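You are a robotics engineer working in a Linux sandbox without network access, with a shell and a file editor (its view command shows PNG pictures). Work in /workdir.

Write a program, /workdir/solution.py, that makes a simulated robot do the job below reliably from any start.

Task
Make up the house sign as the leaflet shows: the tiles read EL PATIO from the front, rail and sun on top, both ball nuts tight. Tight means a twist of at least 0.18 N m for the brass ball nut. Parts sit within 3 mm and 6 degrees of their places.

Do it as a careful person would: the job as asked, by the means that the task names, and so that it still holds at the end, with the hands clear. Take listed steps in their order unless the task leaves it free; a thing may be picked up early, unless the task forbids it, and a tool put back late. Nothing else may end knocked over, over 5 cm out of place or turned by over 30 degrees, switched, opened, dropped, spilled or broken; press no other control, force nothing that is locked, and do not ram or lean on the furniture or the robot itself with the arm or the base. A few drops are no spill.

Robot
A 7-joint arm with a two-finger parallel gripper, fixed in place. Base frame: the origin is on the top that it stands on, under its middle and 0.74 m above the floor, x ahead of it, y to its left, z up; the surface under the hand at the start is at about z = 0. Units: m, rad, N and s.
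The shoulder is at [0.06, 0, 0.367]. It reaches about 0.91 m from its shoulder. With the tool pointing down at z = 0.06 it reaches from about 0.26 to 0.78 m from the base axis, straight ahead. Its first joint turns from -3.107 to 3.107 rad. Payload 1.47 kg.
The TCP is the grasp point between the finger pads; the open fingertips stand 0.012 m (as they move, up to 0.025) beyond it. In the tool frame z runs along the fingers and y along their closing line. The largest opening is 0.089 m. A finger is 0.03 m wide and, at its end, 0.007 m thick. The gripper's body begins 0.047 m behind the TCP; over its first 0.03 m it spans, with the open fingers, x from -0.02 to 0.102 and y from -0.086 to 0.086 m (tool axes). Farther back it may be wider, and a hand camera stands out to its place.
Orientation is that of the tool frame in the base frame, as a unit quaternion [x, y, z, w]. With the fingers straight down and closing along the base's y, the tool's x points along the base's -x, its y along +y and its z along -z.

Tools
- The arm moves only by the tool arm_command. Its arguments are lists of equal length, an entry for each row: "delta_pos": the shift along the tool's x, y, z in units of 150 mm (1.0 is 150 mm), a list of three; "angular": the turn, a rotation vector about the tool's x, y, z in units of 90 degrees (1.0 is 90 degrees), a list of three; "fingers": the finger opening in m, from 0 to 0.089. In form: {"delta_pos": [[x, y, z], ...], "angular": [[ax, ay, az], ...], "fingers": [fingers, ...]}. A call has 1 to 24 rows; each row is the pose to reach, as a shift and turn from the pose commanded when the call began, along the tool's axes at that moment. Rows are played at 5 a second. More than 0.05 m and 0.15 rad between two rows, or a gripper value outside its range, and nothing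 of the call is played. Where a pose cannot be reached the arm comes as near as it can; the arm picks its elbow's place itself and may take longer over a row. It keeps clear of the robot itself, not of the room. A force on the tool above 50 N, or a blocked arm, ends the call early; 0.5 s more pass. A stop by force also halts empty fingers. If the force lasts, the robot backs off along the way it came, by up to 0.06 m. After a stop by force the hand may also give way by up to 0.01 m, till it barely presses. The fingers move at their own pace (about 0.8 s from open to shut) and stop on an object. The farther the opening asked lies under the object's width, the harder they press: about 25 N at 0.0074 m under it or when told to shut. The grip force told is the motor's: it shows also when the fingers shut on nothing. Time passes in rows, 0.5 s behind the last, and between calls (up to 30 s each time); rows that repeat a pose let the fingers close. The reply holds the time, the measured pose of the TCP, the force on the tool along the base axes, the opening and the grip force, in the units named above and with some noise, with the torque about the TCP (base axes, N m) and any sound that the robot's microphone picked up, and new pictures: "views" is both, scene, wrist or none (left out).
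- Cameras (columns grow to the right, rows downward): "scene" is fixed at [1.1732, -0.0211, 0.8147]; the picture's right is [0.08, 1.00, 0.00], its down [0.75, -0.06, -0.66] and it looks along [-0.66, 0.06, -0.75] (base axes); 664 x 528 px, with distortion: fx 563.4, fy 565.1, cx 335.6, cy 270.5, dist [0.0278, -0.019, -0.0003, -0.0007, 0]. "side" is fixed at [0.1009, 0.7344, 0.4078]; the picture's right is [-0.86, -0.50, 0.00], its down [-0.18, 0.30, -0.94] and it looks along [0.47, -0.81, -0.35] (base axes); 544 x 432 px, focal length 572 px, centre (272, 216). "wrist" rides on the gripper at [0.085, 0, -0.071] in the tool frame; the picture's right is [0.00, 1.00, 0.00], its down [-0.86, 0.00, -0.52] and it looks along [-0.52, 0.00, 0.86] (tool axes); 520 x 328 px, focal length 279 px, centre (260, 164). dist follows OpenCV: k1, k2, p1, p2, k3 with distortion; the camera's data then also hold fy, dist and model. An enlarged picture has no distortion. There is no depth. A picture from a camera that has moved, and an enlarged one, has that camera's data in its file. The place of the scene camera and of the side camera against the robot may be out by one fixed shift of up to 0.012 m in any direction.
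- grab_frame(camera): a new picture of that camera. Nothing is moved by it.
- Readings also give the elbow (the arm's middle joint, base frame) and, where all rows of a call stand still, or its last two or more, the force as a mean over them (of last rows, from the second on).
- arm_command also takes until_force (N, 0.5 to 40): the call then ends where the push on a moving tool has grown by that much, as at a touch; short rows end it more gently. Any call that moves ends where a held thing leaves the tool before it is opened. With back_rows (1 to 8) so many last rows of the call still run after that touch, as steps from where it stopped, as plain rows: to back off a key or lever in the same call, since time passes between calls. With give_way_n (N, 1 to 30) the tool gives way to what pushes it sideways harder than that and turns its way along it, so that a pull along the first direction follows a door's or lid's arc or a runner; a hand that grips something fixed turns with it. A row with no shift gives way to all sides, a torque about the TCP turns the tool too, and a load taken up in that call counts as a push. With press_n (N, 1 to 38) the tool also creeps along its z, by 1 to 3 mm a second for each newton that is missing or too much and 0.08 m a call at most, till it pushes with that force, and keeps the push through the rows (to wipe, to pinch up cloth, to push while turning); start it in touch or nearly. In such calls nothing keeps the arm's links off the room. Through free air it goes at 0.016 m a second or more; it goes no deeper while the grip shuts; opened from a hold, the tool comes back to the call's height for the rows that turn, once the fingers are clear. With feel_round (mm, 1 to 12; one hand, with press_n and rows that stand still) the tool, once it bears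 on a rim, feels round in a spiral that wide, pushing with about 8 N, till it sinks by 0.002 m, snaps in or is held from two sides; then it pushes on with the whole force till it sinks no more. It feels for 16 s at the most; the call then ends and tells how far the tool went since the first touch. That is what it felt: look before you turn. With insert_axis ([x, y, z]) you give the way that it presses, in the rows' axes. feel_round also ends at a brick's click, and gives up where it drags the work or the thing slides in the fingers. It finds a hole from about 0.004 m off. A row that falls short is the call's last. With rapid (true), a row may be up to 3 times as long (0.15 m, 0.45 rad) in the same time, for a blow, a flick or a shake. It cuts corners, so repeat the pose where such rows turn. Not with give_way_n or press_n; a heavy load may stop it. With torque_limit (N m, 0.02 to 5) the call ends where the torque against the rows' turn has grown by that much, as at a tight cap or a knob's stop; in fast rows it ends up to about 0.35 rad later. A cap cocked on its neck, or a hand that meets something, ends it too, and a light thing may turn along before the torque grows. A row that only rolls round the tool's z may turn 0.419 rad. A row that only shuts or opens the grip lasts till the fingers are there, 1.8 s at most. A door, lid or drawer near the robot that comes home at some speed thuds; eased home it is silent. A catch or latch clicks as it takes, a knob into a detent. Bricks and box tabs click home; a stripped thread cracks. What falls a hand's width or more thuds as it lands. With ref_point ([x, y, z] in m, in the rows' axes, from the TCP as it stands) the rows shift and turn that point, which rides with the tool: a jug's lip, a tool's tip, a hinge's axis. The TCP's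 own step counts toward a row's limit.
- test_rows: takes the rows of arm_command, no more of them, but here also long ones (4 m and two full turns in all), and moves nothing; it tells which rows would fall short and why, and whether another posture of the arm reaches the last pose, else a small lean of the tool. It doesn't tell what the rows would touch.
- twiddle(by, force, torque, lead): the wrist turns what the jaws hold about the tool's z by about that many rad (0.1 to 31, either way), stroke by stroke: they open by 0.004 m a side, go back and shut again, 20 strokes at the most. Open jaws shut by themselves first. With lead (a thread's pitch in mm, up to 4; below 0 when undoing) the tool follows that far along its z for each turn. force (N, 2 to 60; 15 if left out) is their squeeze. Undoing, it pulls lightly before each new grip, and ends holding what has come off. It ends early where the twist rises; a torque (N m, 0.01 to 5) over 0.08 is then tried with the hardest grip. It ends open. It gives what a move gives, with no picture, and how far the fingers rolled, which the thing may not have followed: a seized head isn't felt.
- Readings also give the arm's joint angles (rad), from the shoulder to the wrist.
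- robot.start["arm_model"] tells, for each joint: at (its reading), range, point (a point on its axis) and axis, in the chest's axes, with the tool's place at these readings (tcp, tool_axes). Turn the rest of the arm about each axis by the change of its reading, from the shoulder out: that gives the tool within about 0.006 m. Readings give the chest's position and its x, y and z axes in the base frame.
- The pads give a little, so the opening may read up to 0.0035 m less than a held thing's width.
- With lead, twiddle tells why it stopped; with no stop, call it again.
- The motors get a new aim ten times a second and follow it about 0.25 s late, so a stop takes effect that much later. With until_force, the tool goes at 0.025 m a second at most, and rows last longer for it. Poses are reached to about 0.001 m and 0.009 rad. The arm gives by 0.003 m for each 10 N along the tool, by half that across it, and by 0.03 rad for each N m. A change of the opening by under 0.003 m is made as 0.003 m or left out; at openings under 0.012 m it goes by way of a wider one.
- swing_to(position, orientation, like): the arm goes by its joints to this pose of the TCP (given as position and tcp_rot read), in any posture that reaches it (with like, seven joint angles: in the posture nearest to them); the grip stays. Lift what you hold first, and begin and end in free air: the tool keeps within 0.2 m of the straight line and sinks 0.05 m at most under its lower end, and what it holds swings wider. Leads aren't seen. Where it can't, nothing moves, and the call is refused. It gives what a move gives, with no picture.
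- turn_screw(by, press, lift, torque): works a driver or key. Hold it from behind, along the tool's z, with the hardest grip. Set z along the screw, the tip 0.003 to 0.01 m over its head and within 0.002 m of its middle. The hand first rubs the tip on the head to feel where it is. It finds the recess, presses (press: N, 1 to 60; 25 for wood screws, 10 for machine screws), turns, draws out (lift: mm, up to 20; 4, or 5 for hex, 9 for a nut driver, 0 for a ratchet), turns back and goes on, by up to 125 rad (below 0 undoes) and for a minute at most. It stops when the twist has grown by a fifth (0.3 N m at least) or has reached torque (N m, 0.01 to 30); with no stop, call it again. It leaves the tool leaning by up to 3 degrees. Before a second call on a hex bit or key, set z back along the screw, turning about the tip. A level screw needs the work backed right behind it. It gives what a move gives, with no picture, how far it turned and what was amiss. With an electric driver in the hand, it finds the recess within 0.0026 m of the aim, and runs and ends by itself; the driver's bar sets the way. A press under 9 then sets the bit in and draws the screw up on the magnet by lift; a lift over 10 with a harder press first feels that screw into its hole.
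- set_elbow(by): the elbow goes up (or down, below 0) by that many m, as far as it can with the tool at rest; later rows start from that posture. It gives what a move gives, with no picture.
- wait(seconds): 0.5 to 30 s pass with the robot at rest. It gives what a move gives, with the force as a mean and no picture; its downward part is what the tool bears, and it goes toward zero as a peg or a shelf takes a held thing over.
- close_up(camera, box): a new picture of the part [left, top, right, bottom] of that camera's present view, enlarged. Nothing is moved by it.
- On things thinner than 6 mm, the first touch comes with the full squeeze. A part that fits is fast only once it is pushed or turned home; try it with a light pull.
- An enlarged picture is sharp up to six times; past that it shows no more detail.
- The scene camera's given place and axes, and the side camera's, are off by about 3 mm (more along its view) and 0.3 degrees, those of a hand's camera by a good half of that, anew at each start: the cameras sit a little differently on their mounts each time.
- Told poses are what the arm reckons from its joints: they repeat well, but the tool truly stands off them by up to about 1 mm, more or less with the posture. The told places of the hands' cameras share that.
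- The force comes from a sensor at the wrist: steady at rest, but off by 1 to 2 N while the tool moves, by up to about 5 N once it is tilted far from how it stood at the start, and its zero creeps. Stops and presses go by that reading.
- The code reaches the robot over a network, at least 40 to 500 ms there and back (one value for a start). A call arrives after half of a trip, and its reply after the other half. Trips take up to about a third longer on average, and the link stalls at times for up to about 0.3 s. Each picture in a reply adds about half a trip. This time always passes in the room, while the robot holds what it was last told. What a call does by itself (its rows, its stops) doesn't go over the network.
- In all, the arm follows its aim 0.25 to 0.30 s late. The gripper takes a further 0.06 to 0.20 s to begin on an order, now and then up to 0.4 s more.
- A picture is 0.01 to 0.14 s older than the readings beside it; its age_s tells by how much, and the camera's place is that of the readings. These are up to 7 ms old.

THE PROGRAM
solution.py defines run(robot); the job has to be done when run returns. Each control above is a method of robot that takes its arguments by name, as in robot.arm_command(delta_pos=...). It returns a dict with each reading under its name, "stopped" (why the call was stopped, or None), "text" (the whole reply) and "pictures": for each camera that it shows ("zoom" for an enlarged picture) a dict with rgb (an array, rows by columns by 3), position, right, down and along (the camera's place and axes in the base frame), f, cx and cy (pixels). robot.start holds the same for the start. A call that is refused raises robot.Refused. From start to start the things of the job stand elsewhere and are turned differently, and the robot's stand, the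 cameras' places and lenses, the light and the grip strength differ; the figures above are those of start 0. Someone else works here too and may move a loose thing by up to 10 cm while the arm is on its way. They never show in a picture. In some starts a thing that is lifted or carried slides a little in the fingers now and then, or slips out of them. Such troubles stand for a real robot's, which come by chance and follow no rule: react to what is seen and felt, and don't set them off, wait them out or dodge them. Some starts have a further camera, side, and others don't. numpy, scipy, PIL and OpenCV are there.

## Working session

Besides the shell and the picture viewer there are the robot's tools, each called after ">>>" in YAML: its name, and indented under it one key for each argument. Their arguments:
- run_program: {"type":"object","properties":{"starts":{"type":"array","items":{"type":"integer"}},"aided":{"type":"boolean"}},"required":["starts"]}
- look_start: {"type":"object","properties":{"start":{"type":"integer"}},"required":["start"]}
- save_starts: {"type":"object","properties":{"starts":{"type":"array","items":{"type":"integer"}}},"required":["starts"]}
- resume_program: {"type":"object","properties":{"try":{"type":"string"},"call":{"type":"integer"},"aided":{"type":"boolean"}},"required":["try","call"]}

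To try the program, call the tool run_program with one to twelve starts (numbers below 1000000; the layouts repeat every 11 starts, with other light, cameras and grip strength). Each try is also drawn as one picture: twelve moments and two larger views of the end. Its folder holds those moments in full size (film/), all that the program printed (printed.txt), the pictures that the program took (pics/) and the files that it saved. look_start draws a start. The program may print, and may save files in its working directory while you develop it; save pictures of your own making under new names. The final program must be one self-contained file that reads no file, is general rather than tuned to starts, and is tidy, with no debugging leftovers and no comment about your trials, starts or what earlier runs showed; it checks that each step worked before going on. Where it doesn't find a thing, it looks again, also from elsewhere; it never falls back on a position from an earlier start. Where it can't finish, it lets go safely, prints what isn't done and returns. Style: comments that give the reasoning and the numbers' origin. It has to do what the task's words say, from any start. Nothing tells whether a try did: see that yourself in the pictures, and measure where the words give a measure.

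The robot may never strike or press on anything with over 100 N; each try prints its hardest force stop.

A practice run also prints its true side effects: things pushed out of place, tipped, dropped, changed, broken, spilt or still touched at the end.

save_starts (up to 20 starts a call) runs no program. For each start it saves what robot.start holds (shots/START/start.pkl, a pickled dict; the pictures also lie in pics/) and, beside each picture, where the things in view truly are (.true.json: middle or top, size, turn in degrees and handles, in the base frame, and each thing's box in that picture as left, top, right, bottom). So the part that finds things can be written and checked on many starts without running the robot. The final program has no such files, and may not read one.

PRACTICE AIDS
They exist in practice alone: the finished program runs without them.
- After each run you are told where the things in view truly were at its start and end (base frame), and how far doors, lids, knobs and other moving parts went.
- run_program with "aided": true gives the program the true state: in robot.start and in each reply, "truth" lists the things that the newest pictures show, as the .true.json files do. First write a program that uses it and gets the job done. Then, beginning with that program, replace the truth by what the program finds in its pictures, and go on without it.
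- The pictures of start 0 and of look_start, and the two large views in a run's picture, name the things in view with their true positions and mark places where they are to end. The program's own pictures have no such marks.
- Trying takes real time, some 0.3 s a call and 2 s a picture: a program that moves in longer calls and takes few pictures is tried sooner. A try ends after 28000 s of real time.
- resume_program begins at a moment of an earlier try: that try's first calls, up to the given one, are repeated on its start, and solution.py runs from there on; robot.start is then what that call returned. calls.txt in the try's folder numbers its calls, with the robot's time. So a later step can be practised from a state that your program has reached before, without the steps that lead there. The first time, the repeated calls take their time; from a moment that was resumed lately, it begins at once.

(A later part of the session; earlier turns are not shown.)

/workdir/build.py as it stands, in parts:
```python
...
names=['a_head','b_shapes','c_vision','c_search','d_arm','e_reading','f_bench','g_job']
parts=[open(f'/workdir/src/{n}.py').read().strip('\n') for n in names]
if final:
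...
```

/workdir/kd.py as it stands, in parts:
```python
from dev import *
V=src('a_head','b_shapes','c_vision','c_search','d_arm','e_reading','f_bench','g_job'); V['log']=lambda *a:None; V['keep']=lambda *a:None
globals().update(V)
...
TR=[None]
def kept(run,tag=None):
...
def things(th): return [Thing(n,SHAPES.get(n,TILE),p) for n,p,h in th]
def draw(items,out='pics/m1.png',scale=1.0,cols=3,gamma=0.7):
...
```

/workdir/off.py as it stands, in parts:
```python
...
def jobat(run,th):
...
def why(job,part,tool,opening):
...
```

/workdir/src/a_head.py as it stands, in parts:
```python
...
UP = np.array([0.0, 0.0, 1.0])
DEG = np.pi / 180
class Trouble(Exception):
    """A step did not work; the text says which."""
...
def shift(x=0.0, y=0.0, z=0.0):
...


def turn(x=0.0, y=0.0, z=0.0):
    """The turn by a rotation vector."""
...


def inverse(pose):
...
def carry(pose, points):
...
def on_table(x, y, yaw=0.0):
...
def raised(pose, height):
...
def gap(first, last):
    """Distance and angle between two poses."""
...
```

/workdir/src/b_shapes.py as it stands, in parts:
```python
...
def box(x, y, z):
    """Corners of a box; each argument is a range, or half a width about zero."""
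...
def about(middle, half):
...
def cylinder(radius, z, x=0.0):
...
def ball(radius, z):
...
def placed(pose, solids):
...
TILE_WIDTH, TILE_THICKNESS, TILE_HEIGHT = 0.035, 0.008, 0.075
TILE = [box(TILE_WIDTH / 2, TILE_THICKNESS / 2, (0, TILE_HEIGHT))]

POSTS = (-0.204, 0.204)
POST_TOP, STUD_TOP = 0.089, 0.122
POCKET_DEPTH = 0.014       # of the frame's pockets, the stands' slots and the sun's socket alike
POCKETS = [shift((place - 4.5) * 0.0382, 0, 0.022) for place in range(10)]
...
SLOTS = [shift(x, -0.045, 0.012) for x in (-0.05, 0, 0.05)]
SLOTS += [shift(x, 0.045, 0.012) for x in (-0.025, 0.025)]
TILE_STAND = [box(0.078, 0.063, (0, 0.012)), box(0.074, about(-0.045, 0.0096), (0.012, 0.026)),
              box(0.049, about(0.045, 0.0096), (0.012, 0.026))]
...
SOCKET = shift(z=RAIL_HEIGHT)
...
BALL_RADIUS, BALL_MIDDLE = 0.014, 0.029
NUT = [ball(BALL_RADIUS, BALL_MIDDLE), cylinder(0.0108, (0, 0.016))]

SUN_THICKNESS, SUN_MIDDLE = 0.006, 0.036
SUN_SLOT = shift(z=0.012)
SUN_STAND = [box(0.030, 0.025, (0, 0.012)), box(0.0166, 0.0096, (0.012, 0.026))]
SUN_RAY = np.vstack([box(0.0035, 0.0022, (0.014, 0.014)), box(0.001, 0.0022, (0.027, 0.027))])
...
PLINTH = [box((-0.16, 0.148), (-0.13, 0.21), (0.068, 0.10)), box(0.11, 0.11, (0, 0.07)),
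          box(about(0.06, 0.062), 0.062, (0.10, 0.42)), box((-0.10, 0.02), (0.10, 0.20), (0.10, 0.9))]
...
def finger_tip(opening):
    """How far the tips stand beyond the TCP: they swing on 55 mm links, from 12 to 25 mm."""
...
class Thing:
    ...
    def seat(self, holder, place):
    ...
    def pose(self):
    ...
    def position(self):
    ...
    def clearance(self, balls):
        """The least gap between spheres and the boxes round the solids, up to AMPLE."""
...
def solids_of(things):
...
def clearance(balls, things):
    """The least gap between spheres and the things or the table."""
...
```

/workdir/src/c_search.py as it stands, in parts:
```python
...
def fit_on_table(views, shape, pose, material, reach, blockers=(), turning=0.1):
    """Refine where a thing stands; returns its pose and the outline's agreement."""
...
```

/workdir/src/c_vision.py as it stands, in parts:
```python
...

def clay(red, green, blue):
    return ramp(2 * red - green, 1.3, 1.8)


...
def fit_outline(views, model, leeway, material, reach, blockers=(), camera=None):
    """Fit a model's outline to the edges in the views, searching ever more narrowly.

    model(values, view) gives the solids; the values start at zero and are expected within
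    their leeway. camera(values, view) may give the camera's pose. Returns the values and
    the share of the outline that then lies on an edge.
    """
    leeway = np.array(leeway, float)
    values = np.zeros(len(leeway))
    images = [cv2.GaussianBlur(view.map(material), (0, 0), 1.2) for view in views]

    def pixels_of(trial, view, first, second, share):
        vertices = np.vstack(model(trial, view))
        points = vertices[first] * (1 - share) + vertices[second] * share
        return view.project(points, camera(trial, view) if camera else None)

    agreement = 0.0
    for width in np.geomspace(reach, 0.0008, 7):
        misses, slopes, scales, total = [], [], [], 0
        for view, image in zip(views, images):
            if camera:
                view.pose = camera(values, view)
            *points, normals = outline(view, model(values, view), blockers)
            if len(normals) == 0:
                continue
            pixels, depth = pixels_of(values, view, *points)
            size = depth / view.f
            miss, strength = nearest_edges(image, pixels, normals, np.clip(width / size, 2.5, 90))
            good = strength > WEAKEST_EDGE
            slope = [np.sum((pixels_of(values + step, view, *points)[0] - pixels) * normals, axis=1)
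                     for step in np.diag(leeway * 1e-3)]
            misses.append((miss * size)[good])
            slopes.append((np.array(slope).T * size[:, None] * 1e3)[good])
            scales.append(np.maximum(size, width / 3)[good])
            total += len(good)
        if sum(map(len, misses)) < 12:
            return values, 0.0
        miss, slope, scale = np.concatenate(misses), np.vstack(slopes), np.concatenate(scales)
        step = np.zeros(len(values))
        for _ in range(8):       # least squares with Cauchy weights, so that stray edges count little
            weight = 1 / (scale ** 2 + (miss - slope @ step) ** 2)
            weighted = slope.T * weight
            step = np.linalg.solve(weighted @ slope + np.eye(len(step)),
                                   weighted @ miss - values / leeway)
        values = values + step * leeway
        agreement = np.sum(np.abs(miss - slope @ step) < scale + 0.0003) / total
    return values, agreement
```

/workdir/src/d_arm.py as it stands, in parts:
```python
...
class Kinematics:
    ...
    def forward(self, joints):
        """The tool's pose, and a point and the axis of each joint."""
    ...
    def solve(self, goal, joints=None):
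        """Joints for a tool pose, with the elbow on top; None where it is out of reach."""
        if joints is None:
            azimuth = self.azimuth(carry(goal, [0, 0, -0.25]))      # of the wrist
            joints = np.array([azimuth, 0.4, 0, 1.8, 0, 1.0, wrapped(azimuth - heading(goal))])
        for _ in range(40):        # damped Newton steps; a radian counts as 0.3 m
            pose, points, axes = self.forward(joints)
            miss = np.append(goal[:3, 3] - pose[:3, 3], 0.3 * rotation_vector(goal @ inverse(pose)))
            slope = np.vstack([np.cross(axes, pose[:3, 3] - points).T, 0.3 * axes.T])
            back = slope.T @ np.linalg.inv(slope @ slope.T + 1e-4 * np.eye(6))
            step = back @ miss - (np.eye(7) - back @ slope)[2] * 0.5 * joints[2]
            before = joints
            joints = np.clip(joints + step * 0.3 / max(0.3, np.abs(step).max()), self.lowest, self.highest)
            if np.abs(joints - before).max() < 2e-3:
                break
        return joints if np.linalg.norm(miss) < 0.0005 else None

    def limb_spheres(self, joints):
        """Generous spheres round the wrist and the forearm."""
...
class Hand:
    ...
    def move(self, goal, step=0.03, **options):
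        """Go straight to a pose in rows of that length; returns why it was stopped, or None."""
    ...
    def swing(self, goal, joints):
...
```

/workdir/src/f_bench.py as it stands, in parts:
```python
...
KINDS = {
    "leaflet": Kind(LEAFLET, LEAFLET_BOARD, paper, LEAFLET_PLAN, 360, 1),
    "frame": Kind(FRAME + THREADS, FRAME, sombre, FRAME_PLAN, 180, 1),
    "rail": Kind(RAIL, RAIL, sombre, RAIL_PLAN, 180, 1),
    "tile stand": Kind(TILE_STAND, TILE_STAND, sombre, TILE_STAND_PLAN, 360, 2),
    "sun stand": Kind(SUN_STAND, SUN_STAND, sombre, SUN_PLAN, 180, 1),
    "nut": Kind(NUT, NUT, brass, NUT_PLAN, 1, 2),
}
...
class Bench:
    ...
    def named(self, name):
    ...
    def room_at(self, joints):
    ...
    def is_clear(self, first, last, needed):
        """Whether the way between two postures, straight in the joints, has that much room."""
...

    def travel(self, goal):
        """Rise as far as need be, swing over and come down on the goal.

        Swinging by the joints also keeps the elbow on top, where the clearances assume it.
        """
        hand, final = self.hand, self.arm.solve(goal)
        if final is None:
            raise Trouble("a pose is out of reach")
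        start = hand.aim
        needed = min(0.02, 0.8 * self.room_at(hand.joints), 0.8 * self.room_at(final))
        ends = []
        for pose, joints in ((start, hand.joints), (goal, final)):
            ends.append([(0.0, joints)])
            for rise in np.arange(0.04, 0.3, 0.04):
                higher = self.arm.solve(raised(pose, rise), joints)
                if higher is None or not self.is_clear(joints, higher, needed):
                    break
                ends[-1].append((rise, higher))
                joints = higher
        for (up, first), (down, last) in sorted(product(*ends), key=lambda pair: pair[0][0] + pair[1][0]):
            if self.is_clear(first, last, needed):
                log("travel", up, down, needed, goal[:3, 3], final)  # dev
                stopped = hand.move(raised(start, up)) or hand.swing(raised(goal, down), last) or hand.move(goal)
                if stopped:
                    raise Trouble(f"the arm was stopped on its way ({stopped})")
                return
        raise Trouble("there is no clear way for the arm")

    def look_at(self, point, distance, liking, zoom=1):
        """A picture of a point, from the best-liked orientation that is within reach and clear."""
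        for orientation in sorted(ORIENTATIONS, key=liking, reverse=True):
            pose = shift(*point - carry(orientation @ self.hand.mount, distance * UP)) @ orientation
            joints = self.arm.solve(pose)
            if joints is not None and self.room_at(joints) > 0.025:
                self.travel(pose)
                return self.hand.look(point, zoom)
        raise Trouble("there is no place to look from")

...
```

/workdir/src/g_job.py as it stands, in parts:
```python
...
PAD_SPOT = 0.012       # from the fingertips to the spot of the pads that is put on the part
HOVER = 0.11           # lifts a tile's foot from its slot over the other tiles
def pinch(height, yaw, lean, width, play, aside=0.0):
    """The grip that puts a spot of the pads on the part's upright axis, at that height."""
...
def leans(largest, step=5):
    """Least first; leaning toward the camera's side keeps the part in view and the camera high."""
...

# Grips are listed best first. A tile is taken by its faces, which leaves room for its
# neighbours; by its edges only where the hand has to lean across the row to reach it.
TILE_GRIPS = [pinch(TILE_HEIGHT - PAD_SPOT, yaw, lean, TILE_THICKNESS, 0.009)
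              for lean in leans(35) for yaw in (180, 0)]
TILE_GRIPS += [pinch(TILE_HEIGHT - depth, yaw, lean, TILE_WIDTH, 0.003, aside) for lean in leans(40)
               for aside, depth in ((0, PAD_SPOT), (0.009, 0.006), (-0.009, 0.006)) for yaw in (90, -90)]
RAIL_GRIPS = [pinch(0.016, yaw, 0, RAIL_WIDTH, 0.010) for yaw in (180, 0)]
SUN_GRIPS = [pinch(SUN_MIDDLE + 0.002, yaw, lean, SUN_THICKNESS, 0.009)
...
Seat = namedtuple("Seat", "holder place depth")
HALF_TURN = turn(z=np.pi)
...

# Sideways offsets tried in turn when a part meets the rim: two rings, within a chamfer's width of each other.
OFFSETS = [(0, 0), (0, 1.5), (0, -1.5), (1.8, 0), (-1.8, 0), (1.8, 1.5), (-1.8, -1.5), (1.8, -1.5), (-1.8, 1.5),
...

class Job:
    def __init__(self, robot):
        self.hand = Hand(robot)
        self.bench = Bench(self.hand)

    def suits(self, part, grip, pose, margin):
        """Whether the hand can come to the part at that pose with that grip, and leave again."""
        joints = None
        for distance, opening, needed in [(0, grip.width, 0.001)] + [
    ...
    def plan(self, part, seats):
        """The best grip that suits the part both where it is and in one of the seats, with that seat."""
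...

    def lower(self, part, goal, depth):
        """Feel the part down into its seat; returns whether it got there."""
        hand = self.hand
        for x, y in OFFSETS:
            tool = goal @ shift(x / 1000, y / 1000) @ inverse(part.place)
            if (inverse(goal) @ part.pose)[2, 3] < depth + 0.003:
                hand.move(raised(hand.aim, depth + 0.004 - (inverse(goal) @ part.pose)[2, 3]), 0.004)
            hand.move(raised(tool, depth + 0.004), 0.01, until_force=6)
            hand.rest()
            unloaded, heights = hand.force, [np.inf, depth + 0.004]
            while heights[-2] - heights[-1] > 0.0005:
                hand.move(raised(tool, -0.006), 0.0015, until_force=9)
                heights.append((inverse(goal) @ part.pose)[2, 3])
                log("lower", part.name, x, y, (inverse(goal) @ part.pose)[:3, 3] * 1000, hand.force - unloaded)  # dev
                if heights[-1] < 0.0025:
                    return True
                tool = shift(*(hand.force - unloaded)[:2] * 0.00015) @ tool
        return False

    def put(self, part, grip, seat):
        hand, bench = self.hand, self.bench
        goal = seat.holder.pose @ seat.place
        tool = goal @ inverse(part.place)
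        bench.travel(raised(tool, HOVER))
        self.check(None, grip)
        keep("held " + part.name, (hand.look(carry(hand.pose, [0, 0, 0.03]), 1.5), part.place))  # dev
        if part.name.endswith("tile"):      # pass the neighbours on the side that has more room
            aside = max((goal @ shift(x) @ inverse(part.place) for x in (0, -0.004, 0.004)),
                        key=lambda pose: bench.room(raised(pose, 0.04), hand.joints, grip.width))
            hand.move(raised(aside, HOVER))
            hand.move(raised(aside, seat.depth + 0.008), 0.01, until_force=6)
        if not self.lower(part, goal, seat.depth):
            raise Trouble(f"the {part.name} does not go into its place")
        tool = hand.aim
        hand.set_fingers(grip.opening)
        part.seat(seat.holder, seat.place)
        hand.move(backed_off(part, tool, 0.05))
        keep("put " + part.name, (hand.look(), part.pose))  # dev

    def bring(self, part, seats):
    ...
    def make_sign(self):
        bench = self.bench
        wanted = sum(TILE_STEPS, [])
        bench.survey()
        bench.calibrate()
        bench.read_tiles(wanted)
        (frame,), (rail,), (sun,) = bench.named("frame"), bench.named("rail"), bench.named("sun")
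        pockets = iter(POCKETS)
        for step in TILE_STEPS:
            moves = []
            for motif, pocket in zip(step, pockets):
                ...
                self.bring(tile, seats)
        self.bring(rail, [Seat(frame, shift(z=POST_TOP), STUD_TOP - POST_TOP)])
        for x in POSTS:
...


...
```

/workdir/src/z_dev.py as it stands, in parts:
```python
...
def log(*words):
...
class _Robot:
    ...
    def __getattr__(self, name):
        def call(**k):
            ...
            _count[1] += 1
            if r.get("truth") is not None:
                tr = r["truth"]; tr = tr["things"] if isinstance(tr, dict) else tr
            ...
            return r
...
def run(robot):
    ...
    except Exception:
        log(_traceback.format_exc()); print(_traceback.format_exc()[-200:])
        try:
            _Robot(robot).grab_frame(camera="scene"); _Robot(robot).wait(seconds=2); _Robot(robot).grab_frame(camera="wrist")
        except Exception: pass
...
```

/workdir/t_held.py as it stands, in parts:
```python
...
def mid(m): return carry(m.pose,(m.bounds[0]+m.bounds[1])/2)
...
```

```bash
cd /workdir && cat > ed.py <<'E'
def sub(f,a,b):
    f='/workdir/src/'+f+'.py'; s=open(f).read(); assert s.count(a)==1,(f,a,s.count(a)); open(f,'w').write(s.replace(a,b))
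def span(f,a,b,new):
    f='/workdir/src/'+f+'.py'; s=open(f).read(); i=s.index(a); j=s.index(b,i) if b else len(s); open(f,'w').write(s[:i]+new+s[j:])
E
python3 - <<'E'
from ed import *
sub('d_arm','''            if np.abs(joints - before).max() < 2e-3:
                break
        return joints if np.linalg.norm(miss) < 0.0005 else None''','''            if np.abs(joints - before).max() < 5e-4:
                break
        return joints if np.linalg.norm(miss) < 0.0008 else None''')
span('f_bench','    def travel(','    def look_at(','''    def ways_up(self, pose, joints):
        """Heights and postures straight above a pose, as far up as the way is clear."""
        needed = min(0.02, self.room_at(joints)) - 0.004
        ways = [(0.0, joints)]
        for rise in np.arange(0.04, 0.3, 0.04):
            higher = self.arm.solve(raised(pose, rise), ways[-1][1])
            if higher is None or not self.is_clear(ways[-1][1], higher, needed):
                break
            ways.append((rise, higher))
        return ways

    def travel(self, goal):
        """Rise as far as need be, swing over and come down on the goal.

        Swinging by the joints also keeps the elbow on top, where the clearances assume it.
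        """
        hand, start, final = self.hand, self.hand.aim, self.arm.solve(goal)
        if final is None:
            raise Trouble("a pose is out of reach")
        ways = sorted(product(self.ways_up(start, hand.joints), self.ways_up(goal, final)),
                      key=lambda way: way[0][0] + way[1][0])
        for needed, ((up, first), (down, last)) in product((0.02, 0.008), ways):
            if self.is_clear(first, last, needed):
                log("travel", up, down, needed, goal[:3, 3], final)  # dev
                stopped = hand.move(raised(start, up)) or hand.swing(raised(goal, down), last) or hand.move(goal)
                if stopped:
                    raise Trouble(f"the arm was stopped on its way ({stopped})")
                return
        raise Trouble("there is no clear way for the arm")

''')
span('g_job','# Grips are listed best first','RAIL_GRIPS','''# Grips are listed best first. A tile is taken by its faces, which leaves room for its
# neighbours. At the edge of reach the hand leans far along the row, and has to grip
# higher to pass over the next tile.
TILE_GRIPS = [pinch(TILE_HEIGHT - depth, yaw, lean, TILE_THICKNESS, 0.009)
              for depth in (0.012, 0.006, 0.001, -0.003) for lean in leans(60) for yaw in (180, 0)]
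''')
span('g_job','# Sideways offsets','class Job','''# Sideways offsets in mm, tried in turn when a part meets the rim; the chamfers catch about 2 mm.
# They reach farthest along the pads, where a part can swing.
OFFSETS = [(0, 0), (3, 0), (-3, 0), (0, 2), (0, -2), (6, 0), (-6, 0), (3, 2), (-3, -2), (3, -2), (-3, 2),
           (9, 0), (-9, 0)]
HOME = 0.003           # a part this near to its seat has arrived
LONGEST_SLIDE = 0.012  # a slide longer than PAD_SPOT would end in a fall


''')
span('g_job','    def lower(','    def put(','''    def feel_down(self, part, tool, goal, depth):
        """Lower the part until it stops, and return its height over the goal.

        The push is light until the part is past the chamfer, since a corner on the rim would
        turn it in the fingers. Between pushes the hand gives way to the side force.
        """
        hand, unloaded = self.hand, self.hand.force
        heights = [np.inf, (inverse(goal) @ part.pose)[2, 3]]
        while heights[-2] - heights[-1] > 0.0003 and heights[-1] > HOME / 2:
            hand.move(raised(tool, -0.006), 0.001, until_force=4 if heights[-1] > depth - 0.002 else 9)
            heights.append((inverse(goal) @ part.pose)[2, 3])
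            log("feel", part.name, (inverse(goal) @ part.pose)[:3, 3] * 1000, hand.force - unloaded)  # dev
            tool = shift(*(hand.force - unloaded)[:2] * 0.0002) @ tool
        return heights[-1]

    def insert(self, part, goal, depth):
        """Feel the part into its seat; returns whether it got there."""
        hand = self.hand

        def attempt(x, y, above):
            tool = goal @ inverse(part.place)
            along = np.cross(tool[:3, 1], UP)
            tool = shift(*(x * along + y * tool[:3, 1]) / 1000) @ tool
            hand.move(raised(hand.aim, max(tool[2, 3] + depth + above - hand.aim[2, 3], 0)), 0.005)
            hand.move(raised(tool, depth + above), 0.01, until_force=4)
            log("attempt", x, y)  # dev
            return self.feel_down(part, tool, goal, depth)

        if attempt(0, 0, LONGEST_SLIDE) < HOME:
            return True
        # It may have slid in the fingers. A touch on the flat of the rim tells how far.
        slid = attempt(0, 6.5, LONGEST_SLIDE + 0.003) - depth
        log("slid", slid * 1000)  # dev
        part.place = inverse(hand.pose) @ raised(part.pose, -slid)
        return any(attempt(x, y, 0.004) < HOME for x, y in OFFSETS)

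''')
sub('g_job','''for x in (0, -0.004, 0.004)),''','''for x in (0, -0.006, 0.006)),''')
sub('g_job','raised(aside, seat.depth + 0.008), 0.01, until_force=6)','raised(aside, seat.depth + LONGEST_SLIDE), 0.01, until_force=4)')
sub('g_job','self.lower(part','self.insert(part')
span('g_job','        pockets = iter(POCKETS)','        self.bring(rail','''        for motif, pocket in zip(wanted, POCKETS):
            tile = min((tile for tile in bench.named(motif + " tile") if tile.holder is not frame),
                       key=lambda tile: gap(tile.pose, frame.pose @ pocket)[0])
            self.bring(tile, [Seat(frame, pocket, POCKET_DEPTH)])
''')
sub('z_dev','''if r.get("truth") is not None:''','''if r.get("truth") is not None and name in ("grab_frame", "close_up"):''')
sub('z_dev','''_Robot(robot).grab_frame(camera="scene"); _Robot(robot).wait(seconds=2); _Robot(robot).grab_frame(camera="wrist")''','''_Robot(robot).wait(seconds=2); _Robot(robot).grab_frame(camera="scene"); _Robot(robot).grab_frame(camera="wrist")''')
sub('z_dev','print(_traceback.format_exc()[-200:])','print(_traceback.format_exc().strip().split("\\n")[-1][-110:])')
E
cat > t_p3.py <<'E'
from off import *
import time
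for run in [f'010_start{k}' for k in range(11,22)]:
    K=[k for k in kept(run,'face')]; job=jobat(run,K[-1][3]); b=job.bench; fr,=b.named('frame'); tiles=b.named('tile')
    st=b.named('tile stand'); far=max(st,key=lambda s:s.position[0]); near=min(st,key=lambda s:s.position[0])
    names=dict(zip(['L','A','O','lem1','I'],[min(tiles,key=lambda t:gap(t.pose,far.pose@s)[0]) for s in SLOTS])); names.update(zip(['P','lem2','E','T','fl'],[min(tiles,key=lambda t:gap(t.pose,near.pose@s)[0]) for s in SLOTS]))
    out=[]; t0=time.time()
    def desc(p):
        if p is None: return 'NONE'
        g=p[0]; z=g.pose[:3,2]; return f"{np.arcsin(np.hypot(*z[:2]))/DEG*np.sign(z@(g.pose[:3,0]*[1,1,0])):.0f}/{(g.pose@shift(z=finger_tip(g.width)-PAD_SPOT))[2,3]*1000:.0f}"
    for n,pk in zip(['lem1','E','L','fl','P','A','T','I','O','lem2'],POCKETS):
        out.append(n+' '+desc(job.plan(names[n],[Seat(fr,pk,0)]))); names[n].seat(fr,pk)
    rail,=b.named('rail'); out.append('rail '+desc(job.plan(rail,[Seat(fr,shift(z=POST_TOP),0)]))); rail.seat(fr,shift(z=POST_TOP))
    for x,nut in zip(POSTS,sorted(b.named('nut'),key=lambda n:-n.position[0])):
        s=shift(x,0,STUD_TOP-.008); out.append('nut '+desc(job.plan(nut,[Seat(fr,s@turn(z=y*DEG),0) for y in range(0,360,30)]))); nut.seat(fr,s)
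    out.append('sun '+desc(job.plan(b.named('sun')[0],[Seat(rail,SOCKET,0),Seat(rail,SOCKET@HALF_TURN,0)])))
    print(run[4:],round(time.time()-t0),' '.join(out))
E
python3 t_p3.py; python3 - <<'E'
from off import *
run='010_start12'; job=jobat(run,last(run)[3]); b=job.bench; h=job.hand
j=np.array([0.147,-0.351,0.398,2.744,0.199,0.724,1.574]); print([(t.name,round(t.clearance(h.arm.limb_spheres(j)),4)) for t in b.things[:2]]); print(h.arm.limb_spheres(j)[[0,8]], h.arm.forward(j)[1][3])
E
```

```text
start11 1 lem1 15/63 E 0/63 L 25/63 fl 0/63 P 5/63 A 15/63 T 0/63 I 0/63 O 5/63 lem2 0/63 rail 0/16 nut 0/29 nut -10/29 sun 0/38
start12 2 lem1 0/63 E 0/63 L 5/63 fl 0/63 P 0/63 A 0/63 T 0/63 I 0/63 O 0/63 lem2 0/63 rail 0/16 nut 0/29 nut -20/29 sun 0/38
start13 4 lem1 10/63 E 0/63 L 20/63 fl 0/63 P 0/63 A 10/63 T 0/63 I 0/63 O NONE lem2 0/63 rail 0/16 nut 0/29 nut 20/29 sun 0/38
start14 4 lem1 0/63 E 0/63 L 10/63 fl 0/63 P 0/63 A 0/63 T 0/63 I 0/63 O 10/63 lem2 0/63 rail 0/16 nut 0/29 nut -40/29 sun 0/38
start15 9 lem1 0/63 E 0/63 L NONE fl 20/63 P 0/63 A 35/63 T 20/63 I 0/63 O 20/63 lem2 0/63 rail 0/16 nut 0/29 nut -30/29 sun 0/38
start16 7 lem1 5/63 E 0/63 L NONE fl 5/63 P 5/63 A 50/74 T 0/63 I 5/69 O 30/63 lem2 0/63 rail 0/16 nut 0/29 nut -10/29 sun 0/38
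start17 2 lem1 15/63 E 0/63 L 15/63 fl 5/63 P 0/63 A 5/63 T 15/63 I 5/63 O 0/63 lem2 0/63 rail 0/16 nut 0/29 nut -20/29 sun -20/38
start18 2 lem1 5/63 E 0/63 L 20/63 fl 0/63 P 0/63 A 5/63 T 0/63 I 0/63 O 0/63 lem2 0/63 rail 0/16 nut 0/29 nut -20/29 sun 0/38
start19 5 lem1 0/63 E 0/63 L 5/63 fl 30/63 P 0/63 A 0/63 T 20/63 I 0/63 O 0/63 lem2 0/63 rail 0/16 nut -10/29 nut -20/29 sun -20/38
start20 1 lem1 10/63 E 0/63 L 25/63 fl 15/63 P 0/63 A 15/63 T 5/63 I 0/63 O 5/63 lem2 0/63 rail 0/16 nut 0/29 nut -10/29 sun 0/38
start21 1 lem1 15/63 E 0/63 L 25/63 fl 10/63 P 0/63 A 10/63 T 0/63 I 0/63 O 0/63 lem2 0/63 rail 0/16 nut 0/29 nut 0/29 sun -10/38
[('plinth', np.float64(-0.0008)), ('leaflet', np.float64(0.03))]
[[0.2625 0.1305 0.455  0.065 ]
 [0.0631 0.0524 0.6928 0.065 ]] [0.0022 0.012  0.6588]
```

```bash
cd /workdir && cat > t_p1.py <<'E'
from off import *
for run in ('010_start15','010_start16'):
    job=jobat(run,last(run)[3]); b=job.bench; fr,=b.named('frame')
    tiles=b.named('tile'); L=max(tiles,key=lambda t:np.linalg.norm(t.position[:2])); print(run,L.position)
    for low in (0.65,0.5):
      job.hand.arm.lowest[3]=low
      for lean in (45,50,55,60,65,70):
       for depth in (.001,-.003,-.007):
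        for roll in (0,3):
          g=pinch(TILE_HEIGHT-depth,180,lean,.008,.009); P=g.pose
          P=shift(z=.007)@turn(x=-roll*DEG)@shift(z=-.007)@P
          w=[why(job,L,raised(L.pose@P,d),o) for d,o in ((0,g.width),(0,g.opening),(HOVER,g.opening))]
          if w[0]!='reach' and depth==-.003: print(low,lean,depth,roll,w)
E
python3 t_p1.py
```

```text
010_start15 [ 0.789  -0.3357  0.012 ]
0.65 45 -0.003 3 ['tile 10.3', 'tile 12.9', 'frame 30.0']
0.65 50 -0.003 3 ['tile 8.5', 'tile 11.3', 'frame 30.0']
0.65 55 -0.003 3 ['tile 6.1', 'tile 6.1', 'frame 30.0']
0.65 60 -0.003 3 ['tile -3.5', 'tile -3.5', 'frame 30.0']
0.65 65 -0.003 3 ['tile -13.1', 'tile -13.1', 'frame 30.0']
0.5 45 -0.003 3 ['tile 10.3', 'tile 12.9', 'frame 30.0']
0.5 50 -0.003 3 ['tile 8.5', 'tile 11.3', 'frame 30.0']
0.5 55 -0.003 3 ['tile 6.1', 'tile 6.1', 'frame 30.0']
0.5 60 -0.003 3 ['tile -3.5', 'tile -3.5', 'frame 30.0']
0.5 65 -0.003 3 ['tile -13.1', 'tile -13.1', 'frame 30.0']
0.5 70 -0.003 3 ['tile -16.4', 'tile -16.4', 'frame 30.0']
010_start16 [ 0.8129 -0.2956  0.012 ]
0.5 55 -0.003 3 ['tile 6.1', 'tile 6.1', 'frame 30.0']
```

```bash
cd /workdir && for s in 11 12 13 17 18 19 20; do echo -n "$s: "; grep "^lower" runs/010_start$s/log.txt | sed 's/ tile//; s/\[ */[ /g; s/\]/ ]/g' | awk '{k=$2; if(k!=p){printf "| %s ",k; p=k; n=0} if(n++<5) printf "%s%.0f ", ($3==0&&$4==0?"":"*"), $8}'; echo; done
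cat > t_st.py <<'E'
from t_held import *
import glob
def truthpose(t): return on_table(*t['centre'][:2],t['yaw']*DEG)
def linwood(r,g,b): return (r-g)*2.2
def lin2(r,g,b): return (1.2*r-g)*2.0
def linratio(r,g,b): return (1-g/r)*2.2
def linsombre(r,g,b): return 1.2-(2.5*g-1.5*np.maximum(r,b))*1.2
def linclay(r,g,b): return (2*r-g)/1.3
R={}
for run in sorted(x[5:] for x in glob.glob('runs/010*')):
    for n,t,(vs,pose),th in kept(run,'refine tile stand'):
        if vs[0].f>300: continue
        T=things(th); st=min([x for x in T if x.name=='tile stand'],key=lambda x:gap(x.pose,pose)[0])
        tile=min([x for x in T if x.name.endswith('tile')],key=lambda x:np.linalg.norm(x.position-carry(vs[0].tool,[0,0,0.1])))
        tt=min([x for x in TR[0] if x['name'].endswith('tile')],key=lambda x:np.linalg.norm(x['centre']-mid(tile)))
        B=solids_of([x for x in T if x is not st and x.name not in('plinth','leaflet')]); rel=inverse(st.pose)@tile.pose
        for name,m in (('sombre',sombre),('linsombre',linsombre),('linwood',linwood),('linratio',linratio)):
            p,ag=fit_on_table(vs,TILE_STAND,st.pose,m,0.008,B)
            e=((p@rel)[:3,3]-tt['centre'])@vs[0].tool[:3,:3]*1000; e=((p@rel)[:2,3]-tt['centre'][:2])
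            ax=vs[0].tool[:2,1]; R.setdefault(name,[]).append([e@[-ax[1],ax[0]]*1000,e@ax*1000,ag])
for k,v in R.items(): v=np.array(v); print(k,len(v),v.mean(0),v.std(0),np.abs(v).max(0),v[:,2].min())
E
python3 t_st.py
```

```text
11: | lemon 13 13 *13 *13 *13 | E -0 | L 13 13 *13 *13 *13 | flower 1 | P 0 | A -1 | T 0 | I 2 | O -1 | lemon -0 
12: | lemon 14 14 *13 *13 *14 | E -0 | L 0 | flower -0 | P -0 | A -0 | T -0 | I -0 | O -0 | lemon -0 | rail -0 | nut -1 -1 
13: | lemon 0 | E -1 | L 0 | flower -0 | P -1 | A 0 | T -1 | O 1 | I 0 | lemon 0 | rail 0 | nut -1 -1 | sun -0 
17: | lemon 14 14 *13 *13 *13 | E -0 | L 13 13 *13 *13 *13 | flower -0 | P 13 -0 | A 4 4 *4 *4 *4 
18: | lemon 0 | E 0 | L 14 14 *14 *14 *14 | flower -0 | P 14 14 *14 *14 *14 | A -0 | T -0 | I -0 | O -0 | lemon -0 | rail -0 | nut -1 9 -1 | sun -0 
19: | lemon -0 | E -0 | L -0 | flower 4 3 *4 *4 *3 
20: | lemon -0 | E -0 | L 14 14 *14 *14 *14 | flower 23 *22 *9 *9 *9 
sombre 57 [0.8334 0.1925 0.8824] [1.0922 1.3119 0.0684] [3.3675 3.1981 0.9787] 0.7204301075268817
linsombre 57 [ 0.5084 -0.0572  0.9397] [0.9237 0.9673 0.046 ] [2.9049 2.0255 0.9899] 0.7671232876712328
linwood 57 [ 0.1881 -0.196   0.8978] [1.0758 0.99   0.0875] [2.7531 2.0254 0.9873] 0.6559139784946236
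linratio 57 [ 0.3203 -0.0785  0.9606] [0.9207 0.9414 0.0304] [2.7646 1.8714 1.    ] 0.8395061728395061
```

```bash
cd /workdir && cat > t_st2.py <<'E'
from t_held import *
import glob
def linratio(r,g,b): return (1-g/r)*2.2
def linclay(r,g,b): return (2*r-g)/1.3
it=[];G=[]
for run in sorted(x[5:] for x in glob.glob('runs/010*')):
    o=[]
    for n,t,(vs,pose),th in kept(run,'refine tile stand'):
        if vs[0].f>300: continue
        T=things(th); st=min([x for x in T if x.name=='tile stand'],key=lambda x:gap(x.pose,pose)[0])
        tile=min([x for x in T if x.name.endswith('tile')],key=lambda x:np.linalg.norm(x.position-carry(vs[0].tool,[0,0,0.1])))
        tt=min([x for x in TR[0] if x['name'].endswith('tile')],key=lambda x:np.linalg.norm(x['centre']-mid(tile)))
        B=solids_of([x for x in T if x is not st and x.name not in('plinth','leaflet')]); rel=inverse(st.pose)@tile.pose
        p,ag=fit_on_table(vs,TILE_STAND,st.pose,linratio,0.008,B)
        e=((p@rel)[:2,3]-tt['centre'][:2]); ax=vs[0].tool[:2,1]; ax=np.array([-ax[1],ax[0]])
        # the tile's own top
        top=[box(.0175,.004,(.075,.075))]; P=p@rel
        v,ag2=fit_outline(vs,lambda v,_:placed(P@shift(v[0],v[1]),top),[.003,.003],linclay,.003)
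        e2=((P@shift(*v))[:2,3]-tt['centre'][:2])
        o.append(f"{tile.name[:2]} {e@ax*1000:.1f}/{e2@ax*1000:.1f}")
        if abs(e@ax)>.0019: it.append((vs[0],placed(p,TILE_STAND),B,run[4:]+o[-1]))
    print(run[4:],'  '.join(o))
draw(it[:6],scale=1.15)
E
python3 t_st2.py
```

```text
start11 le 2.2/1.5  E  0.7/0.8  L  2.8/2.3  fl 1.2/0.7  P  0.5/0.3  A  1.6/1.0  T  1.0/0.3  I  1.6/0.7  O  1.2/0.6  le 0.9/0.5
start12 le -0.1/0.0  E  -0.1/-0.2  L  -0.5/0.2  fl 0.2/-0.4  P  -1.2/-0.6  A  0.7/0.9  T  -0.4/-0.3  I  1.1/0.0  O  0.1/0.1  le -0.3/-0.5
start13 le -1.0/-0.2  E  1.2/1.0  L  -0.8/0.3  fl 2.2/1.5  P  -0.5/0.3  A  -1.5/-0.3  T  0.8/1.3  O  1.2/0.9  I  -0.6/-0.5  le 0.5/0.9
start14 le -0.2/0.6  E  0.6/0.6
start15 
start16 
start17 le 0.5/0.3  E  0.2/0.4  L  -0.8/-0.5  fl 0.0/-0.4  P  0.1/0.3  A  -0.1/0.0
start18 le -0.2/0.3  E  0.5/0.4  L  -0.6/-0.5  fl -0.0/-0.2  P  -0.9/-0.6  A  -0.8/-0.5  T  -0.7/-0.4  I  0.6/0.4  O  -0.6/-0.7  le 0.8/-0.1
start19 le 0.8/1.2  E  -1.6/-0.3  L  0.7/0.9  T  0.2/-0.0
start20 le 0.4/0.5  E  1.3/0.8  L  1.6/1.5  fl 0.3/0.3
start21 le 1.2/0.9
```

View /workdir/pics/m1.png

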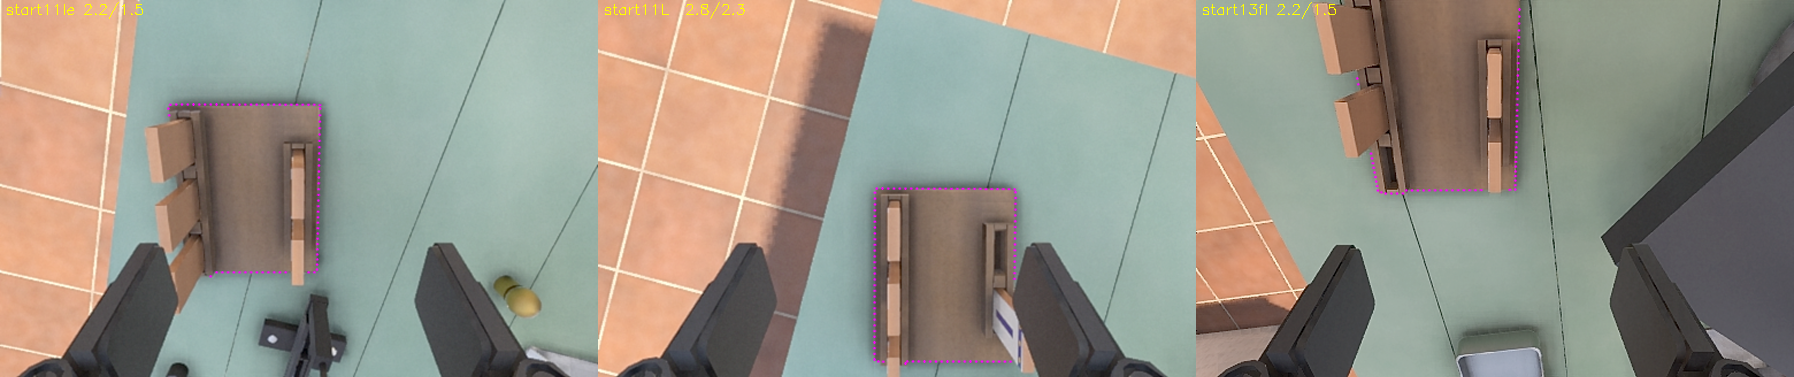

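```bash
cd /workdir && cat > t_nut.py <<'E'
from t_held import *
import glob,sys
M=dict(brass=brass,br=lambda r,g,b:(1-b/r)*2,bg=lambda r,g,b:(1-b/g)*2.5,gb=lambda r,g,b:(g-b)*3.5,rb=lambda r,g,b:(r-b)*2,gr=lambda r,g,b:(1-g/r)*2.2,b=lambda r,g,b:(1-b)*1.6)
it=[]
for kind in ('nut','sun stand'):
  for run in sorted(x[5:] for p in sys.argv[1:] for x in glob.glob(f'runs/{p}*')):
    for n,t,(vs,pose),th in kept(run,'refine '+kind):
        T=things(th); st=min([x for x in T if x.name==kind],key=lambda x:gap(x.pose,pose)[0])
        tt=min([x for x in TR[0] if ('nut' if kind=='nut' else 'crest') in x['name']],key=lambda x:np.linalg.norm(x['centre']-mid(st)))
        B=solids_of([x for x in T if x is not st and x.name not in('plinth','leaflet')])+PLINTH[:1]; o=[]
        ax=vs[0].tool[:2,1]; A=np.array([[-ax[1],ax[0]],ax])
        for k,m in M.items():
            p,ag=fit_on_table(vs,KINDS[kind].outline,st.pose,m,0.008,B); e=A@(p[:2,3]-tt['centre'][:2])*1000
            o.append(f'{k} {e[0]:4.1f},{e[1]:4.1f} {ag:.2f}')
            if k=='br': it.append((vs[0],placed(p,KINDS[kind].outline),B))
        print(run[4:],kind[:3],' | '.join(o))
draw(it[:9],scale=1.0)
E
python3 t_nut.py 010
```

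```text
start12 nut brass -0.1,-0.7 0.40 | br -0.1, 0.9 0.74 | bg -0.1, 1.2 0.60 | gb -0.1, 1.0 0.71 | rb -0.1, 0.9 0.74 | gr -0.2, 1.0 0.68 | b  0.0, 1.3 0.51
start12 nut brass -1.0, 1.2 0.36 | br -0.4, 0.4 0.51 | bg -0.6, 0.6 0.41 | gb -0.6, 0.6 0.53 | rb -0.6, 0.5 0.53 | gr -0.2, 0.7 0.67 | b -0.1, 0.2 0.67
start13 nut brass -0.0, 0.0 0.37 | br  0.2,-2.1 0.60 | bg  0.0,-2.2 0.50 | gb -0.4,-1.4 0.47 | rb -0.4,-1.4 0.46 | gr  0.2,-0.7 0.51 | b -0.0,-2.3 0.47
start13 nut brass  0.8,-0.8 0.39 | br  0.4, 0.1 0.46 | bg  0.6,-0.0 0.42 | gb  0.4,-0.9 0.46 | rb  0.4,-1.0 0.42 | gr  0.2, 0.3 0.43 | b  0.6,-0.4 0.42
start18 nut brass  0.5,-0.3 0.40 | br  0.5,-1.0 0.64 | bg  0.5,-0.8 0.51 | gb  0.5,-0.9 0.58 | rb  0.6,-0.9 0.55 | gr  0.5,-0.9 0.51 | b  0.8,-0.8 0.55
start18 nut brass  0.7,-1.4 0.42 | br  0.8,-0.5 0.49 | bg  0.6,-0.6 0.40 | gb  0.6,-0.2 0.51 | rb  0.7,-0.3 0.47 | gr  1.1,-0.7 0.54 | b  1.9,-1.1 0.54
start13 sun brass -1.8, 0.6 0.00 | br -1.6,-0.0 0.77 | bg -2.6, 0.4 0.51 | gb -2.5, 0.4 0.18 | rb -2.0,-0.0 0.73 | gr -1.2,-0.0 0.78 | b  0.3, 2.1 0.33
start18 sun brass  0.1,-4.0 0.00 | br -0.8,-0.4 0.75 | bg  1.1,-0.4 0.22 | gb -0.0, 0.5 0.00 | rb -1.1,-0.4 0.69 | gr -0.9,-0.4 0.76 | b  0.7, 1.2 0.32
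```

View /workdir/pics/m1.png

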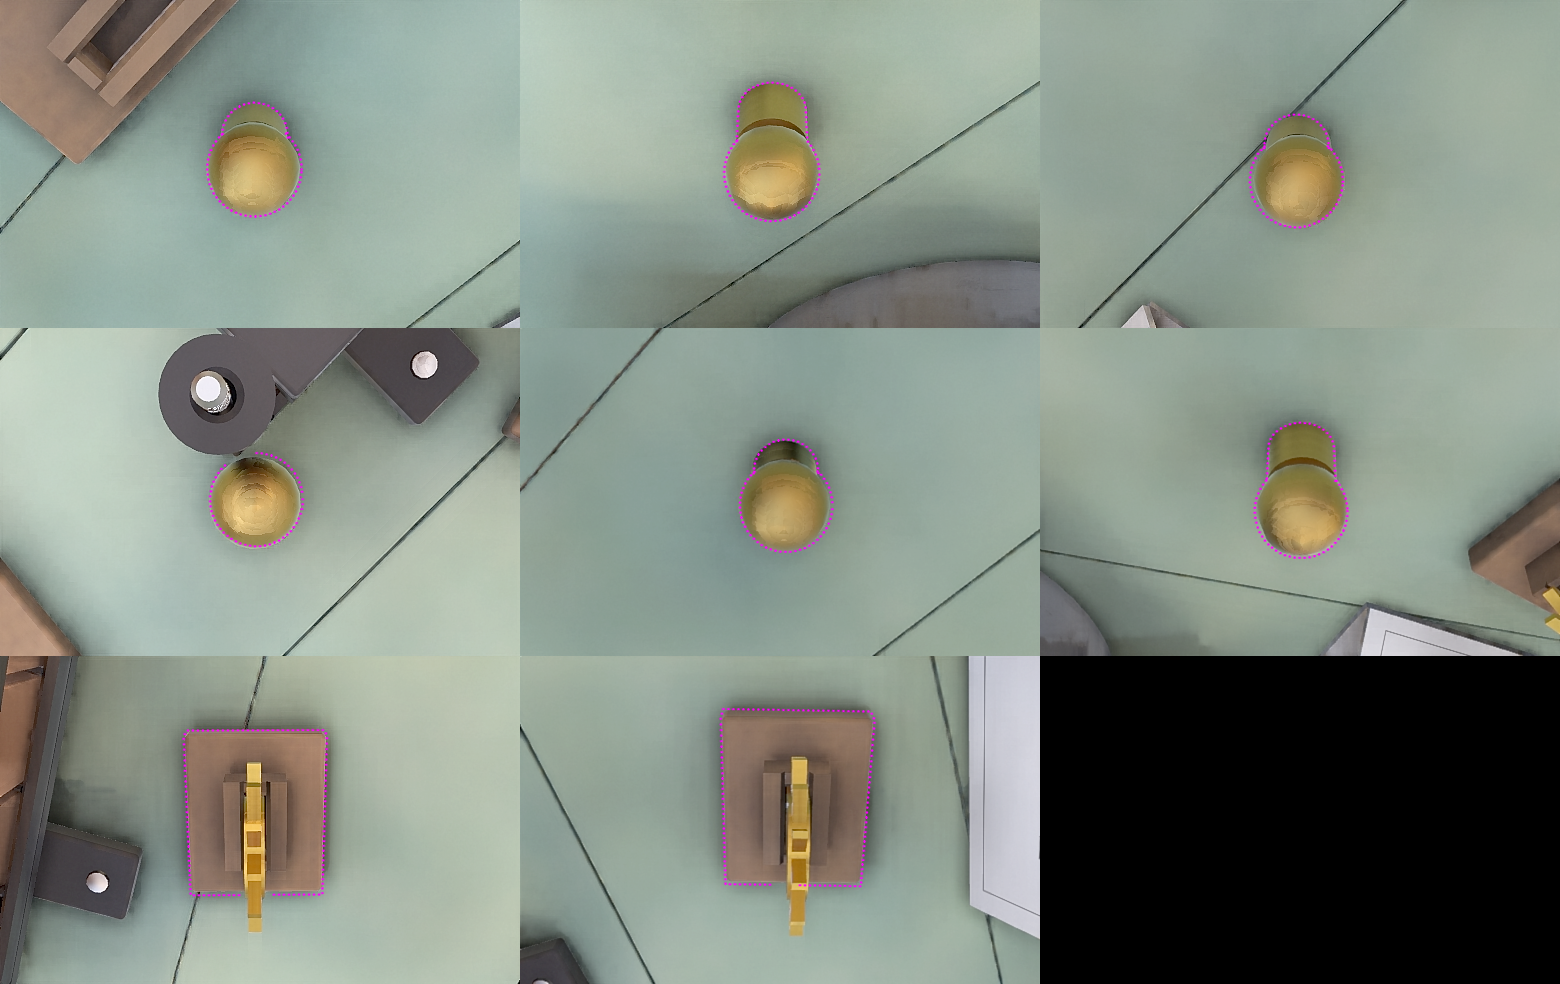

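```bash
cd /workdir && cat > t_nut2.py <<'E'
from t_held import *
import glob,sys
br=lambda r,g,b:(1-b/r)*2; gr=lambda r,g,b:(1-g/r)*2.2
def nut(g): return [ball(BALL_RADIUS+g[0],BALL_MIDDLE),cylinder(.0108+g[1],(0,.016))]
def ss(g): return [box(.030+g[0],.025+g[1],(0,.012)),SUN_STAND[1]]
def ts(g): return [box(.078+g[0],.063+g[1],(0,.012))]+TILE_STAND[1:]
seen=set()
for kind,f in (('nut',nut),('sun stand',ss),('tile stand',ts)):
  R=[]
  for run in sorted(x[5:] for p in sys.argv[1:] for x in glob.glob(f'runs/{p}*')):
    for n,t,(vs,pose),th in kept(run,'refine '+kind):
        for x in TR[0]:
            if x['name'] not in seen: seen.add(x['name']); print(x['name'],x['size'],end='; ')
        T=things(th); st=min([x for x in T if x.name==kind],key=lambda x:gap(x.pose,pose)[0])
        B=solids_of([x for x in T if x is not st and x.name not in('plinth','leaflet')])+PLINTH[:1]; o=[]
        for m in (br,gr):
            v,ag=fit_outline(vs,lambda v,_:placed(st.pose@on_table(*v[:3]),f(v[3:])),[.008,.008,.1,.001,.001],m,.008,B); o+=[*(v[3:]*1000),ag]
        R.append(o)
  print(); print(kind,np.median(R,0).round(2),np.std(R,0).round(2))
E
python3 t_nut2.py 010
```

```text
lemon tile [0.035, 0.008, 0.075]; letter e tile [0.035, 0.008, 0.075]; letter l tile [0.035, 0.008, 0.075]; flower tile [0.035, 0.008, 0.075]; letter p tile [0.035, 0.008, 0.075]; letter a tile [0.035, 0.008, 0.075]; letter t tile [0.035, 0.008, 0.075]; letter i tile [0.035, 0.008, 0.075]; letter o tile [0.035, 0.008, 0.075]; top rail [0.43, 0.022, 0.032]; sun crest [0.054, 0.006, 0.063]; brass ball nut [0.028, 0.028, 0.043]; tile stand [0.156, 0.126, 0.026]; house sign leaflet [0.42, 0.193, 0.265]; crest stand [0.06, 0.05, 0.026]; 
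nut [-0.73 -0.11  0.99 -0.68 -0.    0.89] [0.14 0.13 0.01 0.15 0.19 0.04]

sun stand [-0.67 -0.25  0.97 -0.59 -0.19  0.96] [0.07 0.06 0.   0.01 0.03 0.01]
scrap tray [0.13, 0.1, 0.028]; 
tile stand [-0.5  -0.52  0.97 -0.44 -0.46  0.97] [0.43 0.4  0.02 0.39 0.39 0.02]
```

```bash
cd /workdir && grep -c "^again" runs/010*/log.txt | tr '\n' ' '; python3 - <<'E'
from ed import *
sub('c_vision','def clay(red, green, blue):','''# The next three are left unclipped, so that an edge lies just where they fall most steeply.

def ruddy(red, green, blue):
    return 2.2 * (1 - green / red)


def golden(red, green, blue):
    return 2.0 * (1 - blue / red)


def glowing(red, green, blue):
    """The bare top of a tile against its stand."""
    return (2 * red - green) / 1.3


def clay(red, green, blue):''')
sub('c_vision','''        misses, slopes, scales, total = [], [], [], 0''','''        misses, slopes, scales, votes, total = [], [], [], [], 0.0''')
sub('c_vision','''            total += len(good)
''','''            vote = 1 / (np.sum(normals @ normals.T > 0.9, axis=1) + 5)
            votes.append(vote[good])
            total += vote.sum()
''')
sub('c_vision','agreement = np.sum(np.abs(miss - slope @ step) < scale + 0.0003) / total','agreement = np.concatenate(votes) @ (np.abs(miss - slope @ step) < scale + 0.0003) / total')
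sub('c_vision','''    the share of the outline that then lies on an edge.''','''    the share of the outline that then lies on an edge, short sides counting like long ones.''')
sub('b_shapes','TILE_STAND = [box(0.078, 0.063, (0, 0.012))','TILE_STAND = [box(0.0776, 0.0626, (0, 0.012))')
sub('b_shapes','SUN_STAND = [box(0.030, 0.025, (0, 0.012))','SUN_STAND = [box(0.0294, 0.0248, (0, 0.012))')
sub('b_shapes','''cylinder(0.0108, (0, 0.016))]
''','''cylinder(0.0108, (0, 0.016))]
NUT_AS_SEEN = [ball(0.0133, BALL_MIDDLE), NUT[1]]      # the ball's rim mirrors the table
''')
sub('b_shapes','''(0, TILE_HEIGHT))]
''','''(0, TILE_HEIGHT))]
TILE_TOP = [box(TILE_WIDTH / 2, TILE_THICKNESS / 2, about(TILE_HEIGHT, 0))]
''')
sub('f_bench','TILE_STAND, TILE_STAND, sombre','TILE_STAND, TILE_STAND, ruddy')
sub('f_bench','SUN_STAND, SUN_STAND, sombre','SUN_STAND, SUN_STAND, ruddy')
sub('f_bench','NUT, NUT, brass','NUT, NUT_AS_SEEN, golden')
E
cat > t_ag.py <<'E'
from off import *
import glob,sys
rng=np.random.default_rng(0)
for kind in ('tile stand','rail','nut','sun stand'):
  A=[];Bd=[];TT=[]
  for run in sorted(x[5:] for p in sys.argv[1:] for x in glob.glob(f'runs/{p}*')):
    for n,t,(vs,pose),th in kept(run,'refine '+kind):
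        T=things(th); st=min([x for x in T if x.name==kind],key=lambda x:gap(x.pose,pose)[0]); K=KINDS[kind]
        B=solids_of([x for x in T if x is not st and x.name not in('plinth','leaflet')])+PLINTH[:1]
        p,ag=fit_on_table(vs,K.outline,st.pose,K.material,0.008,B); A.append(ag)
        for d in ((.02,0),(-.04,0),(0,.02),(.06,0)):
            q,ag=fit_on_table(vs,K.outline,p@shift(*d),K.material,0.008,B)
            if gap(p,q)[0]>.003: Bd.append(ag)
        if kind=='tile stand' and vs[0].f<300:
            tile=min([x for x in T if x.name.endswith('tile')],key=lambda x:np.linalg.norm(x.position-carry(vs[0].tool,[0,0,0.1]))); P=p@inverse(st.pose)@tile.pose
            TT.append(fit_on_table(vs,TILE_TOP,P,glowing,.003,(),.01)[1])
  print(kind,'true',np.sort(A)[:6].round(2),'false',np.sort(Bd)[-6:].round(2),np.sort(TT)[:8].round(2))
E
python3 t_ag.py 010
```

```text
runs/010_start11/log.txt:0 runs/010_start12/log.txt:0 runs/010_start13/log.txt:0 runs/010_start14/log.txt:0 runs/010_start15/log.txt:0 runs/010_start16/log.txt:0 runs/010_start17/log.txt:0 runs/010_start18/log.txt:0 runs/010_start19/log.txt:0 runs/010_start20/log.txt:0 runs/010_start21/log.txt:0 tile stand true [0.64 0.72 0.73 0.74 0.74 0.75] false [0.66 0.67 0.67 0.68 0.68 0.69] [0.85 0.85 0.85 0.85 0.92 0.92 0.92 0.92]
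rail true [0.8  0.88 0.98 1.  ] false [0.46 0.46 0.46 0.47 0.49 0.49] []
nut true [0.89 0.96 0.98 0.98 0.99 1.  ] false [0.   0.   0.   0.   0.   0.24] []
sun stand true [0.89 0.93] false [0.26 0.28 0.3  0.34 0.37 0.42] []
```

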